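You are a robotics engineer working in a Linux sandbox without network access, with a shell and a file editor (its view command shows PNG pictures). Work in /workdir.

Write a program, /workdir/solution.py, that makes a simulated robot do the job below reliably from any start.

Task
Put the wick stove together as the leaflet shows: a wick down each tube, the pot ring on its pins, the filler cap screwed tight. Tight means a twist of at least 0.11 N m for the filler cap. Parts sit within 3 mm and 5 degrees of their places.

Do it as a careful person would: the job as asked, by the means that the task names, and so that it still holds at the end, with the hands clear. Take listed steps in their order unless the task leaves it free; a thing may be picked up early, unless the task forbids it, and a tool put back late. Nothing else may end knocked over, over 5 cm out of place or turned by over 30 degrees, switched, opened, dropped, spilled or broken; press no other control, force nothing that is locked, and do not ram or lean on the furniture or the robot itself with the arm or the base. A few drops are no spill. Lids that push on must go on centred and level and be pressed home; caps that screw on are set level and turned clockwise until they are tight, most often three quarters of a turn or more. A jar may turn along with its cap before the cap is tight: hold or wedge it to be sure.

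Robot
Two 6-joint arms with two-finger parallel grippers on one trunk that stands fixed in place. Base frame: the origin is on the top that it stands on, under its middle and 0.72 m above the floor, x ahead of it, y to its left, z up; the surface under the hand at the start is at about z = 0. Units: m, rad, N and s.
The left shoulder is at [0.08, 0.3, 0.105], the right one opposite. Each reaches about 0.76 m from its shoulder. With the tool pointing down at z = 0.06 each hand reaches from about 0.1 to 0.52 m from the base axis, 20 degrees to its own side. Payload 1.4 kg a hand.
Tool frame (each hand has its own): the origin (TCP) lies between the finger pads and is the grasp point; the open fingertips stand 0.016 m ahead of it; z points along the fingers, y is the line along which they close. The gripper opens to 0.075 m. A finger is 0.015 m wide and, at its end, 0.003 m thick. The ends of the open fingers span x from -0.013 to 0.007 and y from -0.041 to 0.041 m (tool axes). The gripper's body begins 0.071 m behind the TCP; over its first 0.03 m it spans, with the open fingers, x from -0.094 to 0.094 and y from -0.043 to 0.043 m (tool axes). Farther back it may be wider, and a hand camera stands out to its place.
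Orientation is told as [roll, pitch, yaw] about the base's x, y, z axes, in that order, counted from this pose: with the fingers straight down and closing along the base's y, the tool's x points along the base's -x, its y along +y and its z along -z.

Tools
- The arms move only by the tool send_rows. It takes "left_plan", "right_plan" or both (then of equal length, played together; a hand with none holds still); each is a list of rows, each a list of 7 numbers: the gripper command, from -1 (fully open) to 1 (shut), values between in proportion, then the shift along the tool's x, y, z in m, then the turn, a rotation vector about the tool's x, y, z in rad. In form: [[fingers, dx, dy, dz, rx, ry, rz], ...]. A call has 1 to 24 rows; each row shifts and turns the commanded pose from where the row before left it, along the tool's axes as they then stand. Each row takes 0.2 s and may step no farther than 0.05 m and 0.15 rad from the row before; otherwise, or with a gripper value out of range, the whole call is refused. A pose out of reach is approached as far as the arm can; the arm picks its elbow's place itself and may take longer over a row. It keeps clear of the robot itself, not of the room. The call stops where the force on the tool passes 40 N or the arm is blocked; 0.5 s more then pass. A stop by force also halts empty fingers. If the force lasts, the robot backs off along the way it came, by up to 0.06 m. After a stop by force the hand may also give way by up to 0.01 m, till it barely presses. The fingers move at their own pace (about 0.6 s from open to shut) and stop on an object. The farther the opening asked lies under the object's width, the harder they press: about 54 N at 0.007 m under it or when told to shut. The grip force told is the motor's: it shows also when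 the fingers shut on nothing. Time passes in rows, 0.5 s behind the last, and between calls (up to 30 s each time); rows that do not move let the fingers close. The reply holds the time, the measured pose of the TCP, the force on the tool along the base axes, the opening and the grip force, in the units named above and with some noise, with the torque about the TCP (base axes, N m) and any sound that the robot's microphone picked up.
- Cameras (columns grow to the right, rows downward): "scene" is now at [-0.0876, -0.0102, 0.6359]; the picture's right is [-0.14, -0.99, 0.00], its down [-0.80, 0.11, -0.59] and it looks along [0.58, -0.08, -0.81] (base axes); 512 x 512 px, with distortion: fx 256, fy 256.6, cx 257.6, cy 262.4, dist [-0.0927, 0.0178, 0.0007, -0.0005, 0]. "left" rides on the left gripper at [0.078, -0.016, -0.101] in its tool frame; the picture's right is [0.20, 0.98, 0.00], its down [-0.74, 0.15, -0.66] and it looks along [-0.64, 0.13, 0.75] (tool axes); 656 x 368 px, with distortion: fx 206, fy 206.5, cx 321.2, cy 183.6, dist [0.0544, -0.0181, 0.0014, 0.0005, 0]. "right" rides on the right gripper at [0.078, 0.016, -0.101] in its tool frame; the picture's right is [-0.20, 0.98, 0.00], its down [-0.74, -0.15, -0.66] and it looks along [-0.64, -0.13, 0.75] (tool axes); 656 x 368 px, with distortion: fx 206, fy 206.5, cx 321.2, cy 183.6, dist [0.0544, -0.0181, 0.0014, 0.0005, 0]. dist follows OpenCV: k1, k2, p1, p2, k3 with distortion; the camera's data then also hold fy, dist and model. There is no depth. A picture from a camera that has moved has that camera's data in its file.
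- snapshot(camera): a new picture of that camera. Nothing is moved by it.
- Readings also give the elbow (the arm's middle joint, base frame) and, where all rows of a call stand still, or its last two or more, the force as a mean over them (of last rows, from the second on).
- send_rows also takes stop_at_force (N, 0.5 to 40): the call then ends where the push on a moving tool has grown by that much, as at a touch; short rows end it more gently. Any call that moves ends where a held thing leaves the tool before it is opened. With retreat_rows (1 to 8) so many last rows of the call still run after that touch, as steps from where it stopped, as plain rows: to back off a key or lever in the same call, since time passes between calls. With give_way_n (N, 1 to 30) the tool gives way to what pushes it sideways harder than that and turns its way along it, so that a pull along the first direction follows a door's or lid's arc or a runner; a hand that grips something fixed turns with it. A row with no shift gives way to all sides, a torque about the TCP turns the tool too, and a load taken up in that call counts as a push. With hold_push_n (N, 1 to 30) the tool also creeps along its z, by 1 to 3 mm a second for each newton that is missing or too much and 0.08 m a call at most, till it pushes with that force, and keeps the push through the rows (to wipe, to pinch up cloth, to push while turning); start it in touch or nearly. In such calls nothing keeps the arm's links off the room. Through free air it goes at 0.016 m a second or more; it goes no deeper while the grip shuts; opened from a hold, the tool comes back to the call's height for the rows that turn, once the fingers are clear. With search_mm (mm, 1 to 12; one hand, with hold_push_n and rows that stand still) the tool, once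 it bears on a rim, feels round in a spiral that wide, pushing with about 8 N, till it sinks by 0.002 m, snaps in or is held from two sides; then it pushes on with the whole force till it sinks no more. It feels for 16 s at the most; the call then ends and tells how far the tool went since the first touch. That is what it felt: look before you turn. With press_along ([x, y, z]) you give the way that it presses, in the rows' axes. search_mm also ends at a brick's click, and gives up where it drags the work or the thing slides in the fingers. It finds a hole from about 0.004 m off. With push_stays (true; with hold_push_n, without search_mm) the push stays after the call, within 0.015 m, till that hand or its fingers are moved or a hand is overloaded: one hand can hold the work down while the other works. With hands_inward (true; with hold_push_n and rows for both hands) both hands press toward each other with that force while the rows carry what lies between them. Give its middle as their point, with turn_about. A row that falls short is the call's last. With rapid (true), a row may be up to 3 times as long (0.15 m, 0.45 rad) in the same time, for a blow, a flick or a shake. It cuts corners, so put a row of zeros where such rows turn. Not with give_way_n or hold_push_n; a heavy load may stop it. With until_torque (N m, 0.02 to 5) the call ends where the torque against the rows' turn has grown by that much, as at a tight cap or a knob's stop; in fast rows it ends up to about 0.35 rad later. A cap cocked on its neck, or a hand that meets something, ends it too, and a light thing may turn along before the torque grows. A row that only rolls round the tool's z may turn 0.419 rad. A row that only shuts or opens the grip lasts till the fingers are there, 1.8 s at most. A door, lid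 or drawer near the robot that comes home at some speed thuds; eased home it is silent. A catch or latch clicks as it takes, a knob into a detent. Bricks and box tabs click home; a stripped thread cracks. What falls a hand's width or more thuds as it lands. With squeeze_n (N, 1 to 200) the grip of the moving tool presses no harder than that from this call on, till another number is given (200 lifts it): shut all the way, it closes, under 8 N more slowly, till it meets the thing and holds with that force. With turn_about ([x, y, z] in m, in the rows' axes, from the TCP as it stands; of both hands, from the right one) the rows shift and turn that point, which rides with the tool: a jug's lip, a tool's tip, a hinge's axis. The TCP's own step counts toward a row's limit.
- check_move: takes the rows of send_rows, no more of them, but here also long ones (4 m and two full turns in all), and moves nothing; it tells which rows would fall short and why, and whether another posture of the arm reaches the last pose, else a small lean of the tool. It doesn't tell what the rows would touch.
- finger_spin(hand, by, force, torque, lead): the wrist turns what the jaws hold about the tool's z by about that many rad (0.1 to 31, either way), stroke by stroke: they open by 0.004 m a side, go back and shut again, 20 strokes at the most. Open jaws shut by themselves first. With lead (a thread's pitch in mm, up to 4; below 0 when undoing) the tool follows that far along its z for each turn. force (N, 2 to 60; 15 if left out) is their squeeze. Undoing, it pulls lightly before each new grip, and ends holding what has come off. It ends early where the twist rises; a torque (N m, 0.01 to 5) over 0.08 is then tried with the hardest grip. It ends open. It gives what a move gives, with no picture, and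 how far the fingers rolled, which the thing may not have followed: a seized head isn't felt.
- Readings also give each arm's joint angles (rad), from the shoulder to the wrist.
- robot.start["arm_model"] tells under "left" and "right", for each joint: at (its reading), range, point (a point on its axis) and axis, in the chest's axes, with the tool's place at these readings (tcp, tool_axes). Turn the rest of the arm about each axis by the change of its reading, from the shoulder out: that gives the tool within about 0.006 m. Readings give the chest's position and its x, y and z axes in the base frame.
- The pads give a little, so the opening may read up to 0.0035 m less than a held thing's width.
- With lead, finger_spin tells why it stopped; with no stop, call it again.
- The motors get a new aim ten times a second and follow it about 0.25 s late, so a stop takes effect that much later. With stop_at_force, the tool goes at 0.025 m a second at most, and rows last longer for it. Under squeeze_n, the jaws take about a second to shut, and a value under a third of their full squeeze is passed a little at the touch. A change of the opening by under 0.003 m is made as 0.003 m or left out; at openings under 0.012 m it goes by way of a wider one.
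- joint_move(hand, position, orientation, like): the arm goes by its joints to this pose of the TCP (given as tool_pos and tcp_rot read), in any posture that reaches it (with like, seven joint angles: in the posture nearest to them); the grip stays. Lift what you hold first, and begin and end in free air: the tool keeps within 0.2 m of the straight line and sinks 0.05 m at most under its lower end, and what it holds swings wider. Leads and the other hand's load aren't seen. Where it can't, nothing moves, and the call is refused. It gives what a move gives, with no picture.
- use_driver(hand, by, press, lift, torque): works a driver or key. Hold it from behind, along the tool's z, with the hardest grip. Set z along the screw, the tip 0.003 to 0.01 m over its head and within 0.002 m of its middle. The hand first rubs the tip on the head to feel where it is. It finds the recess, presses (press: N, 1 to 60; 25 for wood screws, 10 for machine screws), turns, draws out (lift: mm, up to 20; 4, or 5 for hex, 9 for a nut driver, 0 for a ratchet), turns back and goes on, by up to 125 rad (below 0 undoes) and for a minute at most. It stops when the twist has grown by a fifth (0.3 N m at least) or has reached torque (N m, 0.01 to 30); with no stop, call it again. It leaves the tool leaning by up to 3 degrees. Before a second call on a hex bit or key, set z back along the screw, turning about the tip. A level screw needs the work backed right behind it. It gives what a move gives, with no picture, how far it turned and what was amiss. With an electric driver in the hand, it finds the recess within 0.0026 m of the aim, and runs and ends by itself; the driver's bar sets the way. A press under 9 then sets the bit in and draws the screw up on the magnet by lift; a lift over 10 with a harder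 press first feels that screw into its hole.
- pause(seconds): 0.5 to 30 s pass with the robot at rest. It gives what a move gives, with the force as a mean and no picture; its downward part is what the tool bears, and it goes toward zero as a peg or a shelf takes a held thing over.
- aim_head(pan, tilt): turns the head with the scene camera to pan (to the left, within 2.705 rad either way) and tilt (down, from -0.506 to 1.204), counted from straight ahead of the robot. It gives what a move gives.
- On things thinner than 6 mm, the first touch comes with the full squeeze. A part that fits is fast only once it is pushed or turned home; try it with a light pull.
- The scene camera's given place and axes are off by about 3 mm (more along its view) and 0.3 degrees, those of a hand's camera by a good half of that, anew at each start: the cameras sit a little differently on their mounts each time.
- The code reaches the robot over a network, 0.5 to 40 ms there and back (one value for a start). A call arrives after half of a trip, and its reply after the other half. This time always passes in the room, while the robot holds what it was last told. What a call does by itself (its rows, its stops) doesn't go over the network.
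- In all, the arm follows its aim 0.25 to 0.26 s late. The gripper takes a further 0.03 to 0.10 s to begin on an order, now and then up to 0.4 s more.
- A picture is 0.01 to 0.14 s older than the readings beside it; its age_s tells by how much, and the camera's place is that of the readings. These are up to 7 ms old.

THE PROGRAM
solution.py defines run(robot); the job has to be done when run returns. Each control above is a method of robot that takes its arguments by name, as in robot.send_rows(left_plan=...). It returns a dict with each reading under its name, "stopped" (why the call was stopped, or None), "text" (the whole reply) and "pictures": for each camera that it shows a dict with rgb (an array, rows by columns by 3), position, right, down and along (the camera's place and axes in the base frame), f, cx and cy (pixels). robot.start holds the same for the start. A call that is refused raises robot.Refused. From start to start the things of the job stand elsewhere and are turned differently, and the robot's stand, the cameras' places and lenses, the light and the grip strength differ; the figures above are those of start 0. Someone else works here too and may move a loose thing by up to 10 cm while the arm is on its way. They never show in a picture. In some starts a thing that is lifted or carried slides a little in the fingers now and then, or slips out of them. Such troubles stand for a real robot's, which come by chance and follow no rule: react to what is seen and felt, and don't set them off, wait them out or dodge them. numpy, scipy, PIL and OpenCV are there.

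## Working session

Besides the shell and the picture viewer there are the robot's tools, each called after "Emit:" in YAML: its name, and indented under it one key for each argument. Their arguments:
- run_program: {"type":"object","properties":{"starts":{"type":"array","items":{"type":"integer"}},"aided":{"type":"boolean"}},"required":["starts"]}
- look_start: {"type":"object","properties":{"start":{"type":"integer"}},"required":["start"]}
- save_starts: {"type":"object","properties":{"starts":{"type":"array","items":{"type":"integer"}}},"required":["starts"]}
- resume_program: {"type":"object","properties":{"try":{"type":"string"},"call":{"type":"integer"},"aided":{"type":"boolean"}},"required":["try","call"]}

Start 0 reads:
time: 0.0
left_tool_pos: [0.3979, 0.2966, 0.1126]
left_tcp_rot: [-0.005, 0.015, 0.002]
left_force: [0.6, -0.2, 0.8]
left_wrist_torque: [-0.04, 0.02, 0.03]
left_gripper_width: 0.0749
left_gripper_force: 0.1
left_joint angles: [0.007, 0.445, 0.0, 1.332, 1.381, 1.566, 0.007]
left_elbow: [0.1939, 0.2989, 0.3428]
right_tool_pos: [0.3982, -0.2965, 0.1191]
right_tcp_rot: [0.007, 0.031, 0.0]
right_force: [-0.4, 0.2, -0.6]
right_wrist_torque: [-0.02, -0.02, 0.03]
right_gripper_width: 0.0749
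right_gripper_force: 0.1
right_joint angles: [0.007, 0.464, 0.0, 1.279, 1.429, 1.564, 0.007]
right_elbow: [0.1979, -0.2991, 0.341]
chest position: [-0.0, 0.0, 0.1049]
chest axes: [[1.0, 0.0, 0.0], [0.0, 1.0, 0.0], [0.0, 0.0, 1.0]]
head pan, tilt: [-0.14, 0.942]
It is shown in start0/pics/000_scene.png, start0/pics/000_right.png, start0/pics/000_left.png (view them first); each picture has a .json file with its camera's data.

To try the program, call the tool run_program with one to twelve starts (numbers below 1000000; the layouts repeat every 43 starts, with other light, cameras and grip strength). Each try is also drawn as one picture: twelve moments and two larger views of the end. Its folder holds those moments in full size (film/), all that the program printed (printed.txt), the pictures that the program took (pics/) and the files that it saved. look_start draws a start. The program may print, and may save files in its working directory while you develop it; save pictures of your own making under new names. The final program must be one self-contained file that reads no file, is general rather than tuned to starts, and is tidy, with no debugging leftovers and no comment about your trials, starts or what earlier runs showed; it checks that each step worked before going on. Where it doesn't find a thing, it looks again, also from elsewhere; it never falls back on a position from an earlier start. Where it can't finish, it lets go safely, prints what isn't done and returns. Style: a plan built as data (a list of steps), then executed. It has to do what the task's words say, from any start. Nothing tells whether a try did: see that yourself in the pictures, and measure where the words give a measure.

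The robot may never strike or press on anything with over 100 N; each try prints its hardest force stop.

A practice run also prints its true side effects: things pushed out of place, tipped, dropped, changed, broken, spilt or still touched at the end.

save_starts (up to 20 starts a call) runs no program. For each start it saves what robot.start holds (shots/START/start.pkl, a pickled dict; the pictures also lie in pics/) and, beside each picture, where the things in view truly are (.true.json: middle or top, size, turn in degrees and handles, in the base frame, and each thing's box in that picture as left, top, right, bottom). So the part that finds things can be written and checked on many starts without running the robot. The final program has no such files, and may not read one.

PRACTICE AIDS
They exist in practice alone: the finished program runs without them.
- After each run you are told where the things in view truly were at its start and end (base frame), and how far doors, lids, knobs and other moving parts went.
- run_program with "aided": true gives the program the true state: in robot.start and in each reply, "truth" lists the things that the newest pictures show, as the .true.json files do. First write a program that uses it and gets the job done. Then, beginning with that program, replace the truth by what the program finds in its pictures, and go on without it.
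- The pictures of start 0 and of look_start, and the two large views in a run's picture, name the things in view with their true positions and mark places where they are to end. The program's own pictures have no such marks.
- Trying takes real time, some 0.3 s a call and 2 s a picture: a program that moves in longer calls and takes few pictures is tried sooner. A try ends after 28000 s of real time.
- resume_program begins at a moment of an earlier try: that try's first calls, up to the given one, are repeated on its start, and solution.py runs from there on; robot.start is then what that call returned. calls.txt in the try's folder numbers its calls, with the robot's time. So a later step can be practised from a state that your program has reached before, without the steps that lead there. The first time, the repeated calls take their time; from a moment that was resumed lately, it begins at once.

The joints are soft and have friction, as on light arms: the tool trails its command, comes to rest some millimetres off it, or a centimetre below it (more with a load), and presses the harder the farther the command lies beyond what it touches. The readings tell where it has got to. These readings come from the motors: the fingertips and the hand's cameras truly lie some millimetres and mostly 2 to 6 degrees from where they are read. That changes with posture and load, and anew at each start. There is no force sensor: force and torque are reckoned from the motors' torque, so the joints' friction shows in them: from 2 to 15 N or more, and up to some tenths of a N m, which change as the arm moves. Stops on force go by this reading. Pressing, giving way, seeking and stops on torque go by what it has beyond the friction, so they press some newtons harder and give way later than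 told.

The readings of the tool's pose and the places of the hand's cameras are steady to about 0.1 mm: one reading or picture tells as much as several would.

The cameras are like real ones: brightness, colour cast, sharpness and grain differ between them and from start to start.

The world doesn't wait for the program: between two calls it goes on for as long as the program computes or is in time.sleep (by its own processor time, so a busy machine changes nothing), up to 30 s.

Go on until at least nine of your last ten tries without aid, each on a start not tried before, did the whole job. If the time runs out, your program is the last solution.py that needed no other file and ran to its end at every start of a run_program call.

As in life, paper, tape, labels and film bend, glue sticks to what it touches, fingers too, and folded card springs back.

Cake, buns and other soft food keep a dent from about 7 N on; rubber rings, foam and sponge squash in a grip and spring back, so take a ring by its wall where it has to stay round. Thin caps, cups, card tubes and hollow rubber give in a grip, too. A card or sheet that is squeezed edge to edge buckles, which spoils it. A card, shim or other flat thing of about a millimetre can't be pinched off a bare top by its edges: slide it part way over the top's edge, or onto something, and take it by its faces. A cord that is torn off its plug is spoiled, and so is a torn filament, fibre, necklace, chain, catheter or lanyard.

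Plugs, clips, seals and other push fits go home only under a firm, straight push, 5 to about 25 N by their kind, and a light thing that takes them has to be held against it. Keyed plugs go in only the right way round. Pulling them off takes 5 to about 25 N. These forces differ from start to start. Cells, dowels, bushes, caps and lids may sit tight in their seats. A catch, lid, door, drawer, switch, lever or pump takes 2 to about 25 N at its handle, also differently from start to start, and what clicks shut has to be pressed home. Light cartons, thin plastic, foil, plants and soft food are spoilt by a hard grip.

```bash
cd /workdir; ls -laR . | head -50; nproc; free -g; python3 -c "import cv2, scipy, numpy; print(cv2.__version__, scipy.__version__, numpy.__version__)"; for f in start0/pics/*.json; do echo $f; cat $f; echo; done
```

```text
.:
total 16
drwxr-xr-x  4 agent agent 4096 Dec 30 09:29 .
drwxr-xr-x 22 root  root  4096 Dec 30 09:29 ..
drwxr-xr-x  2 agent agent 4096 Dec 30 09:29 pics
drwxr-xr-x  3 agent agent 4096 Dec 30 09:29 start0

./pics:
total 8
drwxr-xr-x 2 agent agent 4096 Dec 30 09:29 .
drwxr-xr-x 4 agent agent 4096 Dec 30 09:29 ..

./start0:
total 12
drwxr-xr-x 3 agent agent 4096 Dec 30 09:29 .
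drwxr-xr-x 4 agent agent 4096 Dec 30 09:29 ..
drwxr-xr-x 2 agent agent 4096 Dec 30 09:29 pics

./start0/pics:
total 1036
drwxr-xr-x 2 agent agent   4096 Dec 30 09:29 .
drwxr-xr-x 3 agent agent   4096 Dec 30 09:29 ..
-rw-r--r-- 1 agent agent    276 Jan  1  1970 000_left.json
-rw-r--r-- 1 agent agent 318127 Jan  1  1970 000_left.png
-rw-r--r-- 1 agent agent    278 Jan  1  1970 000_right.json
-rw-r--r-- 1 agent agent 302796 Jan  1  1970 000_right.png
-rw-r--r-- 1 agent agent    279 Jan  1  1970 000_scene.json
-rw-r--r-- 1 agent agent 416241 Jan  1  1970 000_scene.png
2
               total        used        free      shared  buff/cache   available
Mem:               3           0           3           0           0           3
Swap:              0           0           0
4.12.0 1.16.1 2.3.5
start0/pics/000_left.json
{"position": [0.3228, 0.2811, 0.2146], "right": [-0.2036, 0.9791, -0.002], "down": [0.7483, 0.1569, 0.6445], "along": [0.6314, 0.1297, -0.7646], "f": 206.0, "cx": 321.2, "cy": 183.6, "fy": 206.5, "dist": [0.0544, -0.0181, 0.0014, 0.0005, 0], "model": "radial", "age_s": 0.103}
start0/pics/000_right.json
{"position": [0.3242, -0.2811, 0.2219], "right": [0.2031, 0.9791, -0.0011], "down": [0.759, -0.1567, 0.6321], "along": [0.6187, -0.1293, -0.7749], "f": 206.0, "cx": 321.2, "cy": 183.6, "fy": 206.5, "dist": [0.0544, -0.0181, 0.0014, 0.0005, 0], "model": "radial", "age_s": 0.105}
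start0/pics/000_scene.json
{"position": [-0.0876, -0.0102, 0.6359], "right": [-0.139, -0.9903, 0.0], "down": [-0.8015, 0.1125, -0.5873], "along": [0.5816, -0.0816, -0.8094], "f": 256.0, "cx": 257.6, "cy": 262.4, "fy": 256.6, "dist": [-0.0927, 0.0178, 0.0007, -0.0005, 0], "model": "radial", "age_s": 0.089}
```

View /workdir/start0/pics/000_scene.png

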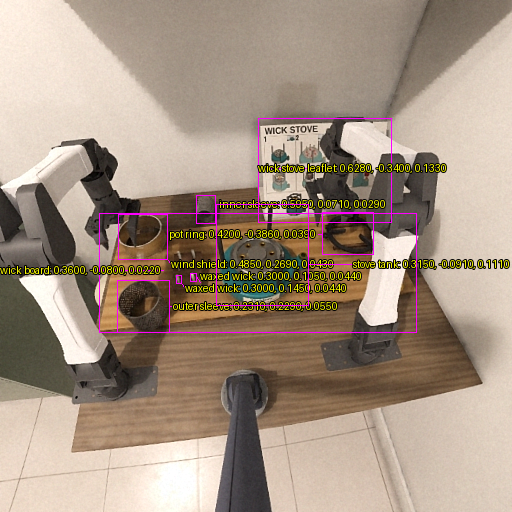

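View /workdir/start0/pics/000_right.png

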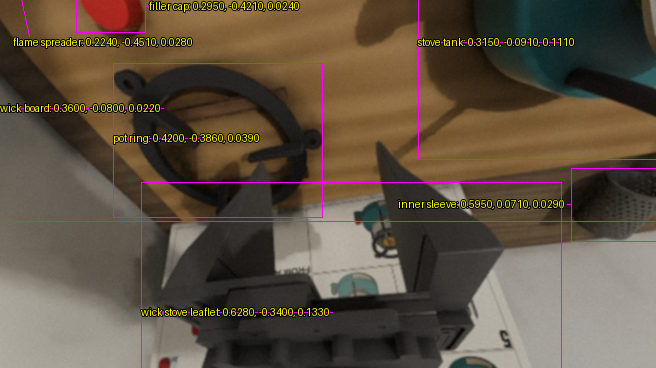

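View /workdir/start0/pics/000_left.png

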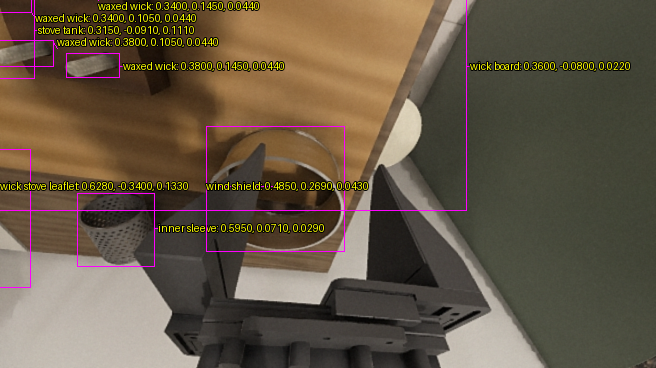

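Emit:
save_starts:
  starts: [0,1,2,3,4,5,6,7,8,9,10,11,12,13,14,15,16,17,18,19]

```text
shots/0: start.pkl, pics/000_scene.true.json, pics/000_right.true.json, pics/000_left.true.json
shots/1: start.pkl, pics/000_scene.true.json, pics/000_right.true.json, pics/000_left.true.json
shots/2: start.pkl, pics/000_scene.true.json, pics/000_right.true.json, pics/000_left.true.json
shots/3: start.pkl, pics/000_scene.true.json, pics/000_right.true.json, pics/000_left.true.json
shots/4: start.pkl, pics/000_scene.true.json, pics/000_right.true.json, pics/000_left.true.json
shots/5: start.pkl, pics/000_scene.true.json, pics/000_right.true.json, pics/000_left.true.json
shots/6: start.pkl, pics/000_scene.true.json, pics/000_right.true.json, pics/000_left.true.json
shots/7: start.pkl, pics/000_scene.true.json, pics/000_right.true.json, pics/000_left.true.json
shots/8: start.pkl, pics/000_scene.true.json, pics/000_right.true.json, pics/000_left.true.json
shots/9: start.pkl, pics/000_scene.true.json, pics/000_right.true.json, pics/000_left.true.json
shots/10: start.pkl, pics/000_scene.true.json, pics/000_right.true.json, pics/000_left.true.json
shots/11: start.pkl, pics/000_scene.true.json, pics/000_right.true.json, pics/000_left.true.json
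shots/12: start.pkl, pics/000_scene.true.json, pics/000_right.true.json, pics/000_left.true.json
shots/13: start.pkl, pics/000_scene.true.json, pics/000_right.true.json, pics/000_left.true.json
shots/14: start.pkl, pics/000_scene.true.json, pics/000_right.true.json, pics/000_left.true.json
shots/15: start.pkl, pics/000_scene.true.json, pics/000_right.true.json, pics/000_left.true.json
shots/16: start.pkl, pics/000_scene.true.json, pics/000_right.true.json, pics/000_left.true.json
shots/17: start.pkl, pics/000_scene.true.json, pics/000_right.true.json, pics/000_left.true.json
shots/18: start.pkl, pics/000_scene.true.json, pics/000_right.true.json, pics/000_left.true.json
shots/19: start.pkl, pics/000_scene.true.json, pics/000_right.true.json, pics/000_left.true.json
```

Emit:
look_start:
  start: 1

```text
time: 0.0
left_tool_pos: [0.3986, 0.2963, 0.115]
left_tcp_rot: [-0.007, 0.018, 0.002]
left_force: [-0.6, -0.3, 0.7]
left_wrist_torque: [-0.01, -0.04, -0.02]
left_gripper_width: 0.075
left_gripper_force: 0.0
left_joint angles: [0.007, 0.449, 0.0, 1.316, 1.393, 1.564, 0.009]
left_elbow: [0.1939, 0.2989, 0.343]
right_tool_pos: [0.3989, -0.2967, 0.1216]
right_tcp_rot: [0.003, 0.021, -0.002]
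right_force: [-0.4, 0.5, 0.2]
right_wrist_torque: [-0.01, 0.01, -0.01]
right_gripper_width: 0.075
right_gripper_force: 0.2
right_joint angles: [0.005, 0.456, 0.0, 1.283, 1.424, 1.566, 0.007]
right_elbow: [0.196, -0.299, 0.3419]
chest position: [-0.0001, 0.0001, 0.1051]
chest axes: [[1.0, 0.0, 0.0], [0.0, 1.0, 0.0], [0.0, 0.0, 1.0]]
head pan, tilt: [0.171, 0.944]
pictures: runs/002_start1/pics/000_scene.png, runs/002_start1/pics/000_right.png, runs/002_start1/pics/000_left.png
```

```bash
cd /workdir; ls shots/0 shots/0/pics; for f in shots/0/pics/*.true.json; do echo $f; cat $f; echo; done; python3 -c "
import pickle
d=pickle.load(open('shots/0/start.pkl','rb'))
for k,v in d.items():
    if k=='pictures':
        for c,p in v.items(): print(c,{a:(b if a!='rgb' else b.shape) for a,b in p.items()})
    else: print(k,':',v)
"
```

```text
shots/0:
pics
start.pkl

shots/0/pics:
000_left.json
000_left.png
000_left.true.json
000_right.json
000_right.png
000_right.true.json
000_scene.json
000_scene.png
000_scene.true.json
shots/0/pics/000_left.true.json
{"time_s": 0.0, "things": [{"name": "waxed wick", "centre": [0.3, 0.145, 0.044], "size": [0.008, 0.008, 0.058], "yaw": -90.0, "tilt": 0, "foot_top_z": [0.015, 0.073]}, {"name": "waxed wick", "centre": [0.34, 0.145, 0.044], "size": [0.008, 0.008, 0.058], "yaw": -90.0, "tilt": 0, "foot_top_z": [0.015, 0.073], "box": [27, -34, 94, -3]}, {"name": "waxed wick", "centre": [0.38, 0.145, 0.044], "size": [0.008, 0.008, 0.058], "yaw": -90.0, "tilt": 0, "foot_top_z": [0.015, 0.073], "box": [66, 53, 119, 77]}, {"name": "waxed wick", "centre": [0.3, 0.105, 0.044], "size": [0.008, 0.008, 0.058], "yaw": -90.0, "tilt": 0, "foot_top_z": [0.015, 0.073]}, {"name": "waxed wick", "centre": [0.34, 0.105, 0.044], "size": [0.008, 0.008, 0.058], "yaw":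 -90.0, "tilt": 0, "foot_top_z": [0.015, 0.073], "box": [-16, -46, 31, 12]}, {"name": "waxed wick", "centre": [0.38, 0.105, 0.044], "size": [0.008, 0.008, 0.058], "yaw": -90.0, "tilt": 0, "foot_top_z": [0.015, 0.073], "box": [-8, 40, 53, 66]}, {"name": "inner sleeve", "centre": [0.595, 0.071, 0.029], "size": [0.059, 0.059, 0.075], "yaw": -94.0, "tilt": 90, "foot_top_z": [-0.006, 0.064], "box": [77, 193, 154, 266]}, {"name": "outer sleeve", "centre": [0.231, 0.229, 0.055], "size": [0.102, 0.102, 0.08], "yaw": -112.0, "tilt": 0, "foot_top_z": [0.015, 0.095]}, {"name": "wind shield", "centre": [0.485, 0.269, 0.043], "size": [0.134, 0.134, 0.055], "yaw": 60.0, "tilt": 0, "foot_top_z": [0.015, 0.07], "box": [206, 126, 344, 251]}, {"name": "flame spreader", "centre": [0.224, -0.451, 0.028], "size": [0.062, 0.062, 0.025], "yaw": -84.0, "tilt": 0, "foot_top_z": [0.015, 0.04]}, {"name": "pot ring", "centre": [0.42, -0.386, 0.039], "size": [0.182, 0.175, 0.024], "yaw": -90.0, "tilt": 0, "foot_top_z": [0.027, 0.051]}, {"name": "filler cap", "centre": [0.295, -0.421, 0.024], "size": [0.031, 0.03, 0.017], "yaw": -40.0, "tilt": 0, "foot_top_z": [0.015, 0.032]}, {"name": "wick stove leaflet", "centre": [0.628, -0.34, 0.133], "size": [0.42, 0.193, 0.265], "yaw": -90.0, "tilt": 0, "foot_top_z": [0.0, 0.265], "box": [-59, 149, 30, 287]}, {"name": "stove tank", "centre": [0.315, -0.091, 0.111], "size": [0.245, 0.204, 0.192], "yaw": -90.0, "tilt": 0, "foot_top_z": [0.015, 0.207], "box": [-41, -13, 34, 78]}, {"name": "wick board", "centre": [0.36, -0.08, 0.022], "size": [0.88, 0.33, 0.043], "yaw": -90.0, "tilt": 0, "foot_top_z": [0.0, 0.043], "box": [-60, -77, 466, 210]}]}
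shots/0/pics/000_right.true.json
{"time_s": 0.0, "things": [{"name": "waxed wick", "centre": [0.3, 0.145, 0.044], "size": [0.008, 0.008, 0.058], "yaw": -90.0, "tilt": 0, "foot_top_z": [0.015, 0.073]}, {"name": "waxed wick", "centre": [0.34, 0.145, 0.044], "size": [0.008, 0.008, 0.058], "yaw": -90.0, "tilt": 0, "foot_top_z": [0.015, 0.073]}, {"name": "waxed wick", "centre": [0.38, 0.145, 0.044], "size": [0.008, 0.008, 0.058], "yaw": -90.0, "tilt": 0, "foot_top_z": [0.015, 0.073]}, {"name": "waxed wick", "centre": [0.3, 0.105, 0.044], "size": [0.008, 0.008, 0.058], "yaw": -90.0, "tilt": 0, "foot_top_z": [0.015, 0.073]}, {"name": "waxed wick", "centre": [0.34, 0.105, 0.044], "size": [0.008, 0.008, 0.058], "yaw": -90.0, "tilt": 0, "foot_top_z": [0.015, 0.073]}, {"name": "waxed wick", "centre": [0.38, 0.105, 0.044], "size": [0.008, 0.008, 0.058], "yaw": -90.0, "tilt": 0, "foot_top_z": [0.015, 0.073]}, {"name": "inner sleeve", "centre": [0.595, 0.071, 0.029], "size": [0.059, 0.059, 0.075], "yaw": -94.0, "tilt": 90, "foot_top_z": [-0.006, 0.064], "box": [571, 168, 674, 241]}, {"name": "outer sleeve", "centre": [0.231, 0.229, 0.055], "size": [0.102, 0.102, 0.08], "yaw": -112.0, "tilt": 0, "foot_top_z": [0.015, 0.095]}, {"name": "wind shield", "centre": [0.485, 0.269, 0.043], "size": [0.134, 0.134, 0.055], "yaw": 60.0, "tilt": 0, "foot_top_z": [0.015, 0.07]}, {"name": "flame spreader", "centre": [0.224, -0.451, 0.028], "size": [0.062, 0.062, 0.025], "yaw": -84.0, "tilt": 0, "foot_top_z": [0.015, 0.04], "box": [13, -60, 45, -39]}, {"name": "pot ring", "centre": [0.42, -0.386, 0.039], "size": [0.182, 0.175, 0.024], "yaw": -90.0, "tilt": 0, "foot_top_z": [0.027, 0.051], "box": [113, 63, 322, 217]}, {"name": "filler cap", "centre": [0.295, -0.421, 0.024], "size": [0.031, 0.03, 0.017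], "yaw": -40.0, "tilt": 0, "foot_top_z": [0.015, 0.032], "box": [76, -28, 145, 32]}, {"name": "wick stove leaflet", "centre": [0.628, -0.34, 0.133], "size": [0.42, 0.193, 0.265], "yaw": -90.0, "tilt": 0, "foot_top_z": [0.0, 0.265], "box": [141, 182, 561, 445]}, {"name": "stove tank", "centre": [0.315, -0.091, 0.111], "size": [0.245, 0.204, 0.192], "yaw": -90.0, "tilt": 0, "foot_top_z": [0.015, 0.207], "box": [418, -78, 704, 159]}, {"name": "wick board", "centre": [0.36, -0.08, 0.022], "size": [0.88, 0.33, 0.043], "yaw": -90.0, "tilt": 0, "foot_top_z": [0.0, 0.043], "box": [-57, -10, 704, 221]}]}
shots/0/pics/000_scene.true.json
{"time_s": 0.0, "things": [{"name": "waxed wick", "centre": [0.3, 0.145, 0.044], "size": [0.008, 0.008, 0.058], "yaw": -90.0, "tilt": 0, "foot_top_z": [0.015, 0.073], "box": [176, 275, 181, 283]}, {"name": "waxed wick", "centre": [0.34, 0.145, 0.044], "size": [0.008, 0.008, 0.058], "yaw": -90.0, "tilt": 0, "foot_top_z": [0.015, 0.073]}, {"name": "waxed wick", "centre": [0.38, 0.145, 0.044], "size": [0.008, 0.008, 0.058], "yaw": -90.0, "tilt": 0, "foot_top_z": [0.015, 0.073]}, {"name": "waxed wick", "centre": [0.3, 0.105, 0.044], "size": [0.008, 0.008, 0.058], "yaw": -90.0, "tilt": 0, "foot_top_z": [0.015, 0.073], "box": [190, 273, 196, 281]}, {"name": "waxed wick", "centre": [0.34, 0.105, 0.044], "size": [0.008, 0.008, 0.058], "yaw": -90.0, "tilt": 0, "foot_top_z": [0.015, 0.073]}, {"name": "waxed wick", "centre": [0.38, 0.105, 0.044], "size": [0.008, 0.008, 0.058], "yaw": -90.0, "tilt": 0, "foot_top_z": [0.015, 0.073]}, {"name": "inner sleeve", "centre": [0.595, 0.071, 0.029], "size": [0.059, 0.059, 0.075], "yaw": -94.0, "tilt": 90, "foot_top_z": [-0.006, 0.064], "box": [196, 195, 215, 223]}, {"name": "outer sleeve", "centre": [0.231, 0.229, 0.055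], "size": [0.102, 0.102, 0.08], "yaw": -112.0, "tilt": 0, "foot_top_z": [0.015, 0.095], "box": [117, 280, 169, 332]}, {"name": "wind shield", "centre": [0.485, 0.269, 0.043], "size": [0.134, 0.134, 0.055], "yaw": 60.0, "tilt": 0, "foot_top_z": [0.015, 0.07], "box": [118, 214, 167, 259]}, {"name": "flame spreader", "centre": [0.224, -0.451, 0.028], "size": [0.062, 0.062, 0.025], "yaw": -84.0, "tilt": 0, "foot_top_z": [0.015, 0.04]}, {"name": "pot ring", "centre": [0.42, -0.386, 0.039], "size": [0.182, 0.175, 0.024], "yaw": -90.0, "tilt": 0, "foot_top_z": [0.027, 0.051], "box": [322, 212, 373, 254]}, {"name": "filler cap", "centre": [0.295, -0.421, 0.024], "size": [0.031, 0.03, 0.017], "yaw": -40.0, "tilt": 0, "foot_top_z": [0.015, 0.032]}, {"name": "wick stove leaflet", "centre": [0.628, -0.34, 0.133], "size": [0.42, 0.193, 0.265], "yaw": -90.0, "tilt": 0, "foot_top_z": [0.0, 0.265], "box": [258, 118, 391, 222]}, {"name": "stove tank", "centre": [0.315, -0.091, 0.111], "size": [0.245, 0.204, 0.192], "yaw": -90.0, "tilt": 0, "foot_top_z": [0.015, 0.207], "box": [216, 204, 308, 305]}, {"name": "wick board", "centre": [0.36, -0.08, 0.022], "size": [0.88, 0.33, 0.043], "yaw": -90.0, "tilt": 0, "foot_top_z": [0.0, 0.043], "box": [99, 213, 416, 332]}]}
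stopped : None
text : time: 0.0
left_tool_pos: [0.3979, 0.2966, 0.1126]
left_tcp_rot: [-0.005, 0.015, 0.002]
left_force: [0.6, -0.2, 0.8]
left_wrist_torque: [-0.04, 0.02, 0.03]
left_gripper_width: 0.0749
left_gripper_force: 0.1
left_joint angles: [0.007, 0.445, 0.0, 1.332, 1.381, 1.566, 0.007]
left_elbow: [0.1939, 0.2989, 0.3428]
right_tool_pos: [0.3982, -0.2965, 0.1191]
right_tcp_rot: [0.007, 0.031, 0.0]
right_force: [-0.4, 0.2, -0.6]
right_wrist_torque: [-0.02, -0.02, 0.03]
right_gripper_width: 0.0749
right_gripper_force: 0.1
right_joint angles: [0.007, 0.464, 0.0, 1.279, 1.429, 1.564, 0.007]
right_elbow: [0.1979, -0.2991, 0.341]
chest position: [-0.0, 0.0, 0.1049]
chest axes: [[1.0, 0.0, 0.0], [0.0, 1.0, 0.0], [0.0, 0.0, 1.0]]
head pan, tilt: [-0.14, 0.942]
time : 0.0
left_tool_pos : [0.3979, 0.2966, 0.1126]
left_tcp_rot : [-0.005, 0.015, 0.002]
left_force : [0.6, -0.2, 0.8]
left_wrist_torque : [-0.04, 0.02, 0.03]
left_gripper_width : 0.0749
left_gripper_force : 0.1
left_joint angles : [0.007, 0.445, 0.0, 1.332, 1.381, 1.566, 0.007]
left_elbow : [0.1939, 0.2989, 0.3428]
right_tool_pos : [0.3982, -0.2965, 0.1191]
right_tcp_rot : [0.007, 0.031, 0.0]
right_force : [-0.4, 0.2, -0.6]
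right_wrist_torque : [-0.02, -0.02, 0.03]
right_gripper_width : 0.0749
right_gripper_force : 0.1
right_joint angles : [0.007, 0.464, 0.0, 1.279, 1.429, 1.564, 0.007]
right_elbow : [0.1979, -0.2991, 0.341]
chest position : [-0.0, 0.0, 0.1049]
chest axes : [[1.0, 0.0, 0.0], [0.0, 1.0, 0.0], [0.0, 0.0, 1.0]]
head pan, tilt : [-0.14, 0.942]
scene {'position': array([-0.0876, -0.0102,  0.6359]), 'right': array([-0.139 , -0.9903,  0.    ]), 'down': array([-0.8015,  0.1125, -0.5873]), 'along': array([ 0.5816, -0.0816, -0.8094]), 'f': 256.0, 'cx': 257.6, 'cy': 262.4, 'fy': 256.6, 'dist': array([-0.0927,  0.0178,  0.0007, -0.0005,  0.    ]), 'model': 'radial', 'age_s': 0.089, 'rgb': (512, 512, 3)}
right {'position': array([ 0.3242, -0.2811,  0.2219]), 'right': array([ 0.2031,  0.9791, -0.0011]), 'down': array([ 0.759 , -0.1567,  0.6321]), 'along': array([ 0.6187, -0.1293, -0.7749]), 'f': 206.0, 'cx': 321.2, 'cy': 183.6, 'fy': 206.5, 'dist': array([ 0.0544, -0.0181,  0.0014,  0.0005,  0.    ]), 'model': 'radial', 'age_s': 0.105, 'rgb': (368, 656, 3)}
left {'position': array([0.3228, 0.2811, 0.2146]), 'right': array([-0.2036,  0.9791, -0.002 ]), 'down': array([0.7483, 0.1569, 0.6445]), 'along': array([ 0.6314,  0.1297, -0.7646]), 'f': 206.0, 'cx': 321.2, 'cy': 183.6, 'fy': 206.5, 'dist': array([ 0.0544, -0.0181,  0.0014,  0.0005,  0.    ]), 'model': 'radial', 'age_s': 0.103, 'rgb': (368, 656, 3)}
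arm_model : {'left': {'at': [0.00646, 0.44488, 0.0, 1.33134, 1.3809, 1.56626, 0.00768], 'range': [[-2.58309, 3.01942], [-1.53589, 2.05949], [0.0, 0.0], [0.03491, 3.05433], [-1.53589, 1.53589], [0.03491, 3.10669], [-2.05949, 2.05949]], 'point': [[0.06, 0.3, -0.0409], [0.08, 0.2998, 0.0], [0.08, 0.2998, 0.0], [0.1936, 0.2991, 0.2383], [0.4457, 0.2975, 0.2471], [0.484, 0.2972, 0.1725], [0.444, 0.2973, 0.1378]], 'axis': [[0.0, 0.0, -1.0], [0.0065, 1.0, 0.0], [0.0, 0.0, 0.0], [0.0065, 1.0, 0.0], [0.0065, 1.0, 0.0], [0.9999, -0.0065, -0.0154], [0.0155, 0.0045, 0.9999]], 'slides': [False, False, False, False, False, False, False], 'tcp': [0.398, 0.2967, 0.0075], 'tool_axes': [[-0.9999, -0.0012, 0.0155], [-0.0012, 1.0, -0.0045], [-0.0155, -0.0045, -0.9999]]}, 'right': {'at': [0.00663, 0.46478, 0.0, 1.27915, 1.4296, 1.56434, 0.00663], 'range': [[-2.58309, 3.01942], [-1.53589, 2.05949], [0.0, 0.0], [0.03491, 3.05433], [-1.53589, 1.53589], [0.03491, 3.10669], [-2.05949, 2.05949]], 'point': [[0.06, -0.3, -0.0409], [0.08, -0.2998, 0.0], [0.08, -0.2998, 0.0], [0.1983, -0.299, 0.236], [0.45, -0.2974, 0.2529], [0.4871, -0.2971, 0.1777], [0.4465, -0.2972, 0.1437]], 'axis': [[0.0, 0.0, 1.0], [-0.0067, 1.0, 0.0], [0.0, 0.0, 0.0], [-0.0067, 1.0, 0.0], [-0.0067, 1.0, 0.0], [-0.9995, -0.0067, 0.032], [-0.0321, 0.0062, -0.9995]], 'slides': [False, False, False, False, False, False, False], 'tcp': [0.3983, -0.2964, 0.0141], 'tool_axes': [[-0.9995, -0.0002, 0.0321], [0.0, 1.0, 0.0062], [-0.0321, 0.0062, -0.9995]]}}
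```

```bash
cd /workdir; mkdir -p view; python3 -c "
from PIL import Image
im=Image.open('shots/0/pics/000_scene.png'); im.crop((80,100,440,360)).resize((1440,1040),Image.LANCZOS).save('view/a.png')
W=Image.new('RGB',(1536,1536))
for i in range(9):
    W.paste(Image.open(f'shots/{i+1}/pics/000_scene.png'),((i%3)*512,(i//3)*512))
W.save('view/b.png')
"
```

```text
(no output)
```

View /workdir/view/a.png

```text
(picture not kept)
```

View /workdir/view/b.png

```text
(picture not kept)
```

Emit:
save_starts:
  starts: [20,21,22,23,24,25,26,27,28,29,30,31,32,33,34,35,36,37,38,39]

```text
shots/20: start.pkl, pics/000_scene.true.json, pics/000_right.true.json, pics/000_left.true.json
shots/21: start.pkl, pics/000_scene.true.json, pics/000_right.true.json, pics/000_left.true.json
shots/22: start.pkl, pics/000_scene.true.json, pics/000_right.true.json, pics/000_left.true.json
shots/23: start.pkl, pics/000_scene.true.json, pics/000_right.true.json, pics/000_left.true.json
shots/24: start.pkl, pics/000_scene.true.json, pics/000_right.true.json, pics/000_left.true.json
shots/25: start.pkl, pics/000_scene.true.json, pics/000_right.true.json, pics/000_left.true.json
shots/26: start.pkl, pics/000_scene.true.json, pics/000_right.true.json, pics/000_left.true.json
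shots/27: start.pkl, pics/000_scene.true.json, pics/000_right.true.json, pics/000_left.true.json
shots/28: start.pkl, pics/000_scene.true.json, pics/000_right.true.json, pics/000_left.true.json
shots/29: start.pkl, pics/000_scene.true.json, pics/000_right.true.json, pics/000_left.true.json
shots/30: start.pkl, pics/000_scene.true.json, pics/000_right.true.json, pics/000_left.true.json
shots/31: start.pkl, pics/000_scene.true.json, pics/000_right.true.json, pics/000_left.true.json
shots/32: start.pkl, pics/000_scene.true.json, pics/000_right.true.json, pics/000_left.true.json
shots/33: start.pkl, pics/000_scene.true.json, pics/000_right.true.json, pics/000_left.true.json
shots/34: start.pkl, pics/000_scene.true.json, pics/000_right.true.json, pics/000_left.true.json
shots/35: start.pkl, pics/000_scene.true.json, pics/000_right.true.json, pics/000_left.true.json
shots/36: start.pkl, pics/000_scene.true.json, pics/000_right.true.json, pics/000_left.true.json
shots/37: start.pkl, pics/000_scene.true.json, pics/000_right.true.json, pics/000_left.true.json
shots/38: start.pkl, pics/000_scene.true.json, pics/000_right.true.json, pics/000_left.true.json
shots/39: start.pkl, pics/000_scene.true.json, pics/000_right.true.json, pics/000_left.true.json
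```

Emit:
save_starts:
  starts: [40,41,42,43,44,45]

```text
shots/40: start.pkl, pics/000_scene.true.json, pics/000_right.true.json, pics/000_left.true.json
shots/41: start.pkl, pics/000_scene.true.json, pics/000_right.true.json, pics/000_left.true.json
shots/42: start.pkl, pics/000_scene.true.json, pics/000_right.true.json, pics/000_left.true.json
shots/43: start.pkl, pics/000_scene.true.json, pics/000_right.true.json, pics/000_left.true.json
shots/44: start.pkl, pics/000_scene.true.json, pics/000_right.true.json, pics/000_left.true.json
shots/45: start.pkl, pics/000_scene.true.json, pics/000_right.true.json, pics/000_left.true.json
```

```bash
cd /workdir; cat > tab.py <<'E'
import json,sys,collections
rows=collections.defaultdict(list)
for s in range(46):
    try: t=json.load(open(f'shots/{s}/pics/000_scene.true.json'))['things']
    except Exception as e: continue
    seen=set()
    for o in t:
        n=o['name']
        if n in seen: continue
        seen.add(n)
        rows[n].append(f"{s:2d} c={o['centre']} yaw={o['yaw']} tilt={o['tilt']} z={o['foot_top_z']} size={o['size']}")
for n in sys.argv[1:]:
    for k in rows:
        if n in k:
            print(k); print('\n'.join(rows[k]))
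print(list(rows))
E
python3 tab.py "inner" "filler"
```

```text
inner sleeve
 0 c=[0.595, 0.071, 0.029] yaw=-94.0 tilt=90 z=[-0.006, 0.064] size=[0.059, 0.059, 0.075]
 1 c=[0.585, 0.153, 0.029] yaw=-94.0 tilt=90 z=[-0.012, 0.07] size=[0.059, 0.059, 0.075]
 2 c=[0.457, 0.155, 0.053] yaw=178.0 tilt=0 z=[0.015, 0.09] size=[0.059, 0.059, 0.075]
 3 c=[0.522, 0.166, 0.053] yaw=-168.0 tilt=0 z=[0.015, 0.09] size=[0.059, 0.059, 0.075]
 4 c=[0.496, 0.229, 0.053] yaw=21.0 tilt=0 z=[0.015, 0.09] size=[0.059, 0.059, 0.075]
 5 c=[0.513, 0.058, 0.053] yaw=-40.0 tilt=0 z=[0.015, 0.09] size=[0.059, 0.059, 0.075]
 6 c=[0.581, 0.01, 0.029] yaw=87.0 tilt=90 z=[-0.005, 0.062] size=[0.059, 0.059, 0.075]
 7 c=[0.481, 0.074, 0.053] yaw=-57.0 tilt=0 z=[0.015, 0.09] size=[0.059, 0.059, 0.075]
 8 c=[0.488, 0.1, 0.053] yaw=-99.0 tilt=0 z=[0.015, 0.09] size=[0.059, 0.059, 0.075]
 9 c=[0.429, 0.284, 0.053] yaw=-84.0 tilt=0 z=[0.015, 0.09] size=[0.059, 0.059, 0.075]
10 c=[0.284, 0.298, 0.053] yaw=91.0 tilt=0 z=[0.015, 0.09] size=[0.059, 0.059, 0.075]
11 c=[0.443, 0.039, 0.053] yaw=-61.0 tilt=0 z=[0.015, 0.09] size=[0.059, 0.059, 0.075]
12 c=[0.474, 0.31, 0.053] yaw=-115.0 tilt=0 z=[0.015, 0.09] size=[0.059, 0.059, 0.075]
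13 c=[0.469, 0.163, 0.053] yaw=-14.0 tilt=0 z=[0.015, 0.09] size=[0.059, 0.059, 0.075]
14 c=[0.454, -0.076, 0.053] yaw=-73.0 tilt=0 z=[0.015, 0.09] size=[0.059, 0.059, 0.075]
15 c=[0.498, 0.153, 0.053] yaw=9.0 tilt=0 z=[0.015, 0.09] size=[0.059, 0.059, 0.075]
16 c=[0.487, 0.043, 0.053] yaw=-105.0 tilt=0 z=[0.015, 0.09] size=[0.059, 0.059, 0.075]
17 c=[0.478, 0.085, 0.053] yaw=-40.0 tilt=0 z=[0.015, 0.09] size=[0.059, 0.059, 0.075]
18 c=[0.575, 0.196, 0.029] yaw=-87.0 tilt=90 z=[-0.012, 0.07] size=[0.059, 0.059, 0.075]
19 c=[0.584, 0.216, 0.029] yaw=96.0 tilt=90 z=[-0.005, 0.062] size=[0.059, 0.059, 0.075]
20 c=[0.508, 0.191, 0.053] yaw=41.0 tilt=0 z=[0.015, 0.09] size=[0.059, 0.059, 0.075]
21 c=[0.45, 0.19, 0.053] yaw=38.0 tilt=0 z=[0.015, 0.09] size=[0.059, 0.059, 0.075]
22 c=[0.513, 0.16, 0.053] yaw=6.0 tilt=0 z=[0.015, 0.09] size=[0.059, 0.059, 0.075]
23 c=[0.503, 0.042, 0.053] yaw=99.0 tilt=0 z=[0.015, 0.09] size=[0.059, 0.059, 0.075]
24 c=[0.522, 0.2, 0.053] yaw=27.0 tilt=0 z=[0.015, 0.09] size=[0.059, 0.059, 0.075]
25 c=[0.492, 0.123, 0.053] yaw=136.0 tilt=0 z=[0.015, 0.09] size=[0.059, 0.059, 0.075]
26 c=[0.482, 0.114, 0.053] yaw=130.0 tilt=0 z=[0.015, 0.09] size=[0.059, 0.059, 0.075]
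27 c=[0.576, 0.093, 0.029] yaw=92.0 tilt=90 z=[-0.005, 0.062] size=[0.059, 0.059, 0.075]
28 c=[0.497, -0.032, 0.053] yaw=-165.0 tilt=0 z=[0.015, 0.09] size=[0.059, 0.059, 0.075]
29 c=[0.447, 0.156, 0.053] yaw=-15.0 tilt=0 z=[0.015, 0.09] size=[0.059, 0.059, 0.075]
30 c=[0.47, -0.045, 0.053] yaw=98.0 tilt=0 z=[0.015, 0.09] size=[0.059, 0.059, 0.075]
31 c=[0.523, 0.092, 0.053] yaw=-173.0 tilt=0 z=[0.015, 0.09] size=[0.059, 0.059, 0.075]
32 c=[0.517, 0.135, 0.053] yaw=-136.0 tilt=0 z=[0.015, 0.09] size=[0.059, 0.059, 0.075]
33 c=[0.5, 0.255, 0.053] yaw=-24.0 tilt=0 z=[0.015, 0.09] size=[0.059, 0.059, 0.075]
34 c=[0.585, 0.266, 0.029] yaw=-86.0 tilt=90 z=[-0.005, 0.062] size=[0.059, 0.059, 0.075]
35 c=[0.495, 0.277, 0.053] yaw=101.0 tilt=0 z=[0.015, 0.09] size=[0.059, 0.059, 0.075]
36 c=[0.497, 0.074, 0.053] yaw=30.0 tilt=0 z=[0.015, 0.09] size=[0.059, 0.059, 0.075]
37 c=[0.481, 0.035, 0.053] yaw=-40.0 tilt=0 z=[0.015, 0.09] size=[0.059, 0.059, 0.075]
38 c=[0.481, 0.098, 0.053] yaw=-153.0 tilt=0 z=[0.015, 0.09] size=[0.059, 0.059, 0.075]
39 c=[0.47, 0.037, 0.053] yaw=167.0 tilt=0 z=[0.015, 0.09] size=[0.059, 0.059, 0.075]
40 c=[0.466, 0.051, 0.053] yaw=84.0 tilt=0 z=[0.015, 0.09] size=[0.059, 0.059, 0.075]
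41 c=[0.329, 0.465, 0.053] yaw=-8.0 tilt=0 z=[0.015, 0.09] size=[0.059, 0.059, 0.075]
42 c=[0.266, 0.23, 0.053] yaw=-91.0 tilt=0 z=[0.015, 0.09] size=[0.059, 0.059, 0.075]
43 c=[0.595, 0.071, 0.029] yaw=-94.0 tilt=90 z=[-0.006, 0.064] size=[0.059, 0.059, 0.075]
44 c=[0.585, 0.153, 0.029] yaw=-94.0 tilt=90 z=[-0.012, 0.07] size=[0.059, 0.059, 0.075]
45 c=[0.457, 0.155, 0.053] yaw=178.0 tilt=0 z=[0.015, 0.09] size=[0.059, 0.059, 0.075]
filler cap
 0 c=[0.295, -0.421, 0.024] yaw=-40.0 tilt=0 z=[0.015, 0.032] size=[0.031, 0.03, 0.017]
 1 c=[0.145, -0.144, 0.009] yaw=-111.0 tilt=180 z=[0.0, 0.017] size=[0.031, 0.03, 0.017]
 3 c=[0.295, -0.246, 0.024] yaw=-96.0 tilt=0 z=[0.015, 0.032] size=[0.031, 0.03, 0.017]
 4 c=[0.295, -0.297, 0.024] yaw=-68.0 tilt=0 z=[0.015, 0.032] size=[0.031, 0.03, 0.017]
 5 c=[0.277, -0.438, 0.024] yaw=162.0 tilt=0 z=[0.015, 0.032] size=[0.031, 0.03, 0.017]
 6 c=[0.174, -0.195, 0.015] yaw=-99.0 tilt=89 z=[-0.006, 0.036] size=[0.031, 0.03, 0.017]
 7 c=[0.222, -0.347, 0.024] yaw=-65.0 tilt=0 z=[0.015, 0.032] size=[0.031, 0.03, 0.017]
 8 c=[0.225, -0.346, 0.024] yaw=6.0 tilt=0 z=[0.015, 0.032] size=[0.031, 0.03, 0.017]
 9 c=[0.212, -0.118, 0.024] yaw=-4.0 tilt=0 z=[0.015, 0.032] size=[0.031, 0.03, 0.017]
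10 c=[0.254, -0.251, 0.024] yaw=34.0 tilt=0 z=[0.015, 0.032] size=[0.031, 0.03, 0.017]
11 c=[0.162, -0.266, 0.024] yaw=166.0 tilt=0 z=[0.015, 0.032] size=[0.031, 0.03, 0.017]
12 c=[0.283, -0.201, 0.024] yaw=-84.0 tilt=0 z=[0.015, 0.032] size=[0.031, 0.03, 0.017]
14 c=[0.199, -0.505, 0.024] yaw=97.0 tilt=0 z=[0.015, 0.032] size=[0.031, 0.03, 0.017]
15 c=[0.3, -0.28, 0.024] yaw=-104.0 tilt=0 z=[0.015, 0.032] size=[0.031, 0.03, 0.017]
16 c=[0.183, -0.185, 0.016] yaw=5.0 tilt=39 z=[-0.001, 0.033] size=[0.031, 0.03, 0.017]
17 c=[0.262, -0.115, 0.024] yaw=-178.0 tilt=0 z=[0.015, 0.032] size=[0.031, 0.03, 0.017]
18 c=[0.304, -0.211, 0.024] yaw=80.0 tilt=0 z=[0.015, 0.032] size=[0.031, 0.03, 0.017]
19 c=[0.253, -0.373, 0.024] yaw=95.0 tilt=0 z=[0.015, 0.032] size=[0.031, 0.03, 0.017]
20 c=[0.299, -0.354, 0.024] yaw=-148.0 tilt=0 z=[0.015, 0.032] size=[0.031, 0.03, 0.017]
22 c=[0.298, -0.337, 0.024] yaw=16.0 tilt=0 z=[0.015, 0.032] size=[0.031, 0.03, 0.017]
24 c=[0.236, -0.327, 0.024] yaw=-157.0 tilt=0 z=[0.015, 0.032] size=[0.031, 0.03, 0.017]
25 c=[0.297, -0.502, 0.024] yaw=-79.0 tilt=0 z=[0.015, 0.032] size=[0.031, 0.03, 0.017]
26 c=[0.274, -0.147, 0.024] yaw=-96.0 tilt=0 z=[0.015, 0.032] size=[0.031, 0.03, 0.017]
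27 c=[0.177, -0.245, 0.009] yaw=-68.0 tilt=0 z=[0.0, 0.017] size=[0.031, 0.03, 0.017]
28 c=[0.29, -0.257, 0.024] yaw=-52.0 tilt=0 z=[0.015, 0.032] size=[0.031, 0.03, 0.017]
29 c=[0.197, -0.234, 0.024] yaw=109.0 tilt=0 z=[0.015, 0.032] size=[0.031, 0.03, 0.017]
30 c=[0.298, -0.453, 0.024] yaw=-115.0 tilt=0 z=[0.015, 0.032] size=[0.031, 0.03, 0.017]
32 c=[0.234, -0.207, 0.024] yaw=-85.0 tilt=0 z=[0.015, 0.032] size=[0.031, 0.03, 0.017]
33 c=[0.277, -0.311, 0.024] yaw=38.0 tilt=0 z=[0.015, 0.032] size=[0.031, 0.03, 0.017]
34 c=[0.178, -0.105, 0.009] yaw=78.0 tilt=0 z=[0.0, 0.017] size=[0.031, 0.03, 0.017]
35 c=[0.2, -0.11, 0.024] yaw=-161.0 tilt=0 z=[0.015, 0.032] size=[0.031, 0.03, 0.017]
36 c=[0.183, -0.129, 0.016] yaw=-176.0 tilt=40 z=[0.0, 0.033] size=[0.031, 0.03, 0.017]
37 c=[0.284, -0.415, 0.024] yaw=58.0 tilt=0 z=[0.015, 0.032] size=[0.031, 0.03, 0.017]
38 c=[0.226, -0.34, 0.024] yaw=-88.0 tilt=0 z=[0.015, 0.032] size=[0.031, 0.03, 0.017]
39 c=[0.28, -0.103, 0.024] yaw=84.0 tilt=0 z=[0.015, 0.032] size=[0.031, 0.03, 0.017]
40 c=[0.3, -0.386, 0.024] yaw=76.0 tilt=0 z=[0.015, 0.032] size=[0.031, 0.03, 0.017]
41 c=[0.284, -0.314, 0.024] yaw=-36.0 tilt=0 z=[0.015, 0.032] size=[0.031, 0.03, 0.017]
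42 c=[0.215, -0.503, 0.024] yaw=-2.0 tilt=0 z=[0.015, 0.032] size=[0.031, 0.03, 0.017]
43 c=[0.295, -0.421, 0.024] yaw=-40.0 tilt=0 z=[0.015, 0.032] size=[0.031, 0.03, 0.017]
44 c=[0.145, -0.144, 0.009] yaw=-111.0 tilt=180 z=[0.0, 0.017] size=[0.031, 0.03, 0.017]
['waxed wick', 'inner sleeve', 'outer sleeve', 'wind shield', 'flame spreader', 'pot ring', 'filler cap', 'wick stove leaflet', 'stove tank', 'wick board']
```

```bash
cd /workdir; cat > tab.py <<'E'
import json,sys,collections
T={}
for s in range(43):
    d={}
    for c in ['scene','left','right']:
        t=json.load(open(f'shots/{s}/pics/000_{c}.true.json'))['things']
        for o in t:
            d.setdefault(o['name'],o)
    T[s]=d
def f(o):
    if o is None: return '-'
    c=o['centre']; return f"{c[0]*1000:.0f},{c[1]*1000:.0f},{c[2]*1000:.0f}/{o['yaw']:.0f}"+(f"/T{o['tilt']}" if o['tilt'] else '')
for s in T:
    print(s,' | '.join(f(T[s].get(n)) for n in ['stove tank','wick board','waxed wick','outer sleeve','wind shield','flame spreader','pot ring']))
for n in T[0]: print(n,set(tuple(T[s][n]['size']) for s in T if n in T[s]))
for s in [2,13,21,23,31]: print(s,f(T[s].get('filler cap')))
E
python3 tab.py
```

```text
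0 315,-91,111/-90 | 360,-80,22/-90 | 300,145,44/-90 | 231,229,55/-112 | 485,269,43/60 | 224,-451,28/-84 | 420,-386,39/-90
1 315,59,111/-90 | 360,70,22/-90 | 300,295,44/-90 | 177,359,52/-111/T15 | 402,410,43/41 | 215,-236,28/-131 | 420,-236,39/-90
2 315,-41,111/-90 | 360,-30,22/-90 | 300,195,44/-90 | 235,316,55/-141 | 480,353,43/100 | 254,-342,28/-101 | 420,-336,39/-90
3 315,-41,111/-90 | 360,-30,22/-90 | 300,195,44/-90 | 203,351,55/36 | 452,345,43/-105 | 204,-363,28/59 | 420,-336,39/-90
4 315,59,111/-90 | 360,70,22/-90 | 300,295,44/-90 | 274,387,55/-179 | 542,406,40/-2/T11 | 199,-176,28/-128 | 420,-236,39/-90
5 315,-41,111/-90 | 360,-30,22/-90 | 340,195,44/-90 | 203,187,55/54 | 489,289,43/57 | 237,-277,28/-143 | 420,-336,39/-90
6 315,-41,111/-90 | 360,-30,22/-90 | 300,195,44/-90 | 207,189,55/38 | 534,351,39/77/T11 | 232,-410,28/-102 | 420,-336,39/-90
7 315,59,111/-90 | 360,70,22/-90 | 300,295,44/-90 | 250,452,55/-99 | 489,453,43/144 | 201,-212,28/-154 | 420,-236,39/-90
8 315,59,111/-90 | 360,70,22/-90 | 300,295,44/-90 | 207,445,55/81 | 536,311,41/-69/T12 | 197,-168,28/63 | 420,-236,39/-90
9 315,59,111/-90 | 360,70,22/-90 | 300,295,44/-90 | 266,449,55/146 | 460,428,43/-95 | 214,-311,28/-54 | 420,-236,39/-90
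10 265,-91,111/-90 | 310,-80,22/-90 | 250,145,44/-90 | 159,161,55/-78 | 417,281,43/159 | - | 370,-386,39/-90
11 265,-91,111/-90 | 310,-80,22/-90 | 250,145,44/-90 | 191,236,55/61 | 432,175,43/107 | 158,-463,28/154 | 370,-386,39/-90
12 315,59,111/-90 | 360,70,22/-90 | 300,295,44/-90 | 182,334,53/38/T17 | 498,461,41/124/T12 | 174,-191,20/-102/T21 | 420,-236,39/-90
13 265,9,111/-90 | 310,20,22/-90 | 250,245,44/-90 | 200,397,55/94 | 434,366,43/165 | 160,-223,28/82 | 370,-286,39/-90
14 265,-91,111/-90 | 310,-80,22/-90 | 330,145,44/-90 | 111,139,49/124/T11 | 466,245,43/103 | 130,-426,22/-29/T26 | 370,-386,39/-90
15 315,59,111/-90 | 360,70,22/-90 | 300,295,44/-90 | 276,478,55/24 | 470,451,43/106 | 181,-168,22/5/T27 | 420,-236,39/-90
16 315,-41,111/-90 | 360,-30,22/-90 | 300,195,44/-90 | 278,374,55/-101 | 467,350,43/-45 | - | 420,-336,39/-90
17 315,59,111/-90 | 360,70,22/-90 | 300,295,44/-90 | 175,365,51/-76/T14 | 500,341,43/27 | 172,-169,20/-130/T20 | 420,-236,39/-90
18 315,-41,111/-90 | 360,-30,22/-90 | 340,195,44/-90 | 217,318,55/-173 | 532,357,39/-116/T10 | 236,-361,28/-89 | 420,-336,39/-90
19 315,9,111/-90 | 360,20,22/-90 | 300,245,44/-90 | 204,311,55/62 | 505,396,43/72 | 230,-218,28/5 | 420,-286,39/-90
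20 315,9,111/-90 | 360,20,22/-90 | 300,245,44/-90 | 238,358,55/12 | 513,353,43/104 | 175,-243,21/136/T22 | 420,-286,39/-90
21 265,9,111/-90 | 310,20,22/-90 | 250,245,44/-90 | 211,327,55/-178 | 468,393,43/-126 | 215,-235,28/-90 | 370,-286,39/-90
22 315,59,111/-90 | 360,70,22/-90 | 300,295,44/-90 | 235,407,55/-103 | 519,361,43/51 | 168,-215,16/127/T9 | 420,-236,39/-90
23 315,-41,111/-90 | 360,-30,22/-90 | 300,195,44/-90 | 181,274,53/-147/T16 | 495,349,43/-84 | 232,-276,28/135 | 420,-336,39/-90
24 315,59,111/-90 | 360,70,22/-90 | 300,295,44/-90 | 279,456,55/-52 | 513,425,43/26 | 186,-168,24/-62/T36 | 420,-236,39/-90
25 315,-91,111/-90 | 360,-80,22/-90 | 340,145,44/-90 | 257,265,55/-74 | 496,257,43/2 | 234,-320,28/-104 | 420,-386,39/-90
26 315,9,111/-90 | 360,20,22/-90 | 300,245,44/-90 | 182,239,53/-126/T16 | 468,346,43/170 | 183,-236,23/-133/T30 | 420,-286,39/-90
27 315,-41,111/-90 | 360,-30,22/-90 | 340,195,44/-90 | 220,365,55/135 | 507,282,43/-83 | 251,-290,28/83 | 420,-336,39/-90
28 315,-41,111/-90 | 360,-30,22/-90 | 300,195,44/-90 | 239,283,55/-166 | 507,358,41/-170/T12 | - | 420,-336,39/-90
29 315,-41,111/-90 | 360,-30,22/-90 | 300,195,44/-90 | 203,262,55/-103 | 505,343,43/-3 | - | 420,-336,39/-90
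30 315,-41,111/-90 | 360,-30,22/-90 | 340,195,44/-90 | 238,358,55/-76 | 512,347,43/144 | 250,-331,28/-144 | 420,-336,39/-90
31 315,-41,111/-90 | 360,-30,22/-90 | 340,195,44/-90 | 290,285,55/149 | 524,329,43/23 | 204,-340,28/-18 | 420,-336,39/-90
32 315,-41,111/-90 | 360,-30,22/-90 | 300,195,44/-90 | 256,309,55/71 | 541,313,40/-61/T11 | - | 420,-336,39/-90
33 315,59,111/-90 | 360,70,22/-90 | 300,295,44/-90 | 267,370,55/-90 | 467,455,43/17 | 168,-175,16/-71/T9 | 420,-236,39/-90
34 315,59,111/-90 | 360,70,22/-90 | 300,295,44/-90 | 307,449,55/21 | 476,449,43/-161 | 266,-242,28/1 | 420,-236,39/-90
35 315,59,111/-90 | 360,70,22/-90 | 300,295,44/-90 | 208,427,55/119 | 509,152,43/82 | 230,-211,28/-84 | 420,-236,39/-90
36 315,59,111/-90 | 360,70,22/-90 | 300,295,44/-90 | 237,379,55/-114 | 513,426,43/164 | 185,-246,24/-169/T34 | 420,-236,39/-90
37 315,-41,111/-90 | 360,-30,22/-90 | 300,195,44/-90 | 236,324,55/-107 | 448,315,43/-90 | 237,-298,28/-100 | 420,-336,39/-90
38 315,59,111/-90 | 360,70,22/-90 | 300,295,44/-90 | 313,389,55/-64 | 538,431,40/11/T12 | 265,-160,28/-94 | 420,-236,39/-90
39 315,59,111/-90 | 360,70,22/-90 | 300,295,44/-90 | 278,423,55/-23 | 541,231,40/-73/T11 | 186,-176,24/-143/T36 | 420,-236,39/-90
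40 315,-41,111/-90 | 360,-30,22/-90 | 300,195,44/-90 | 282,351,55/-78 | 499,213,43/-167 | 209,-368,28/-153 | 420,-336,39/-90
41 315,59,111/-90 | 360,70,22/-90 | 300,295,44/-90 | 196,324,55/0 | 543,406,40/80/T11 | 252,-237,28/-90 | 420,-236,39/-90
42 265,-91,111/-90 | 310,-80,22/-90 | 250,145,44/-90 | 122,140,51/-55/T13 | 437,282,43/-126 | 202,-384,28/-33 | 370,-386,39/-90
waxed wick {(0.008, 0.008, 0.058)}
inner sleeve {(0.059, 0.059, 0.075)}
outer sleeve {(0.102, 0.102, 0.08)}
wind shield {(0.134, 0.134, 0.055)}
flame spreader {(0.062, 0.062, 0.025)}
pot ring {(0.182, 0.175, 0.024)}
filler cap {(0.031, 0.03, 0.017)}
wick stove leaflet {(0.42, 0.193, 0.265)}
stove tank {(0.245, 0.204, 0.192)}
wick board {(0.88, 0.33, 0.043)}
2 -
13 -
21 -
23 -
31 -
```

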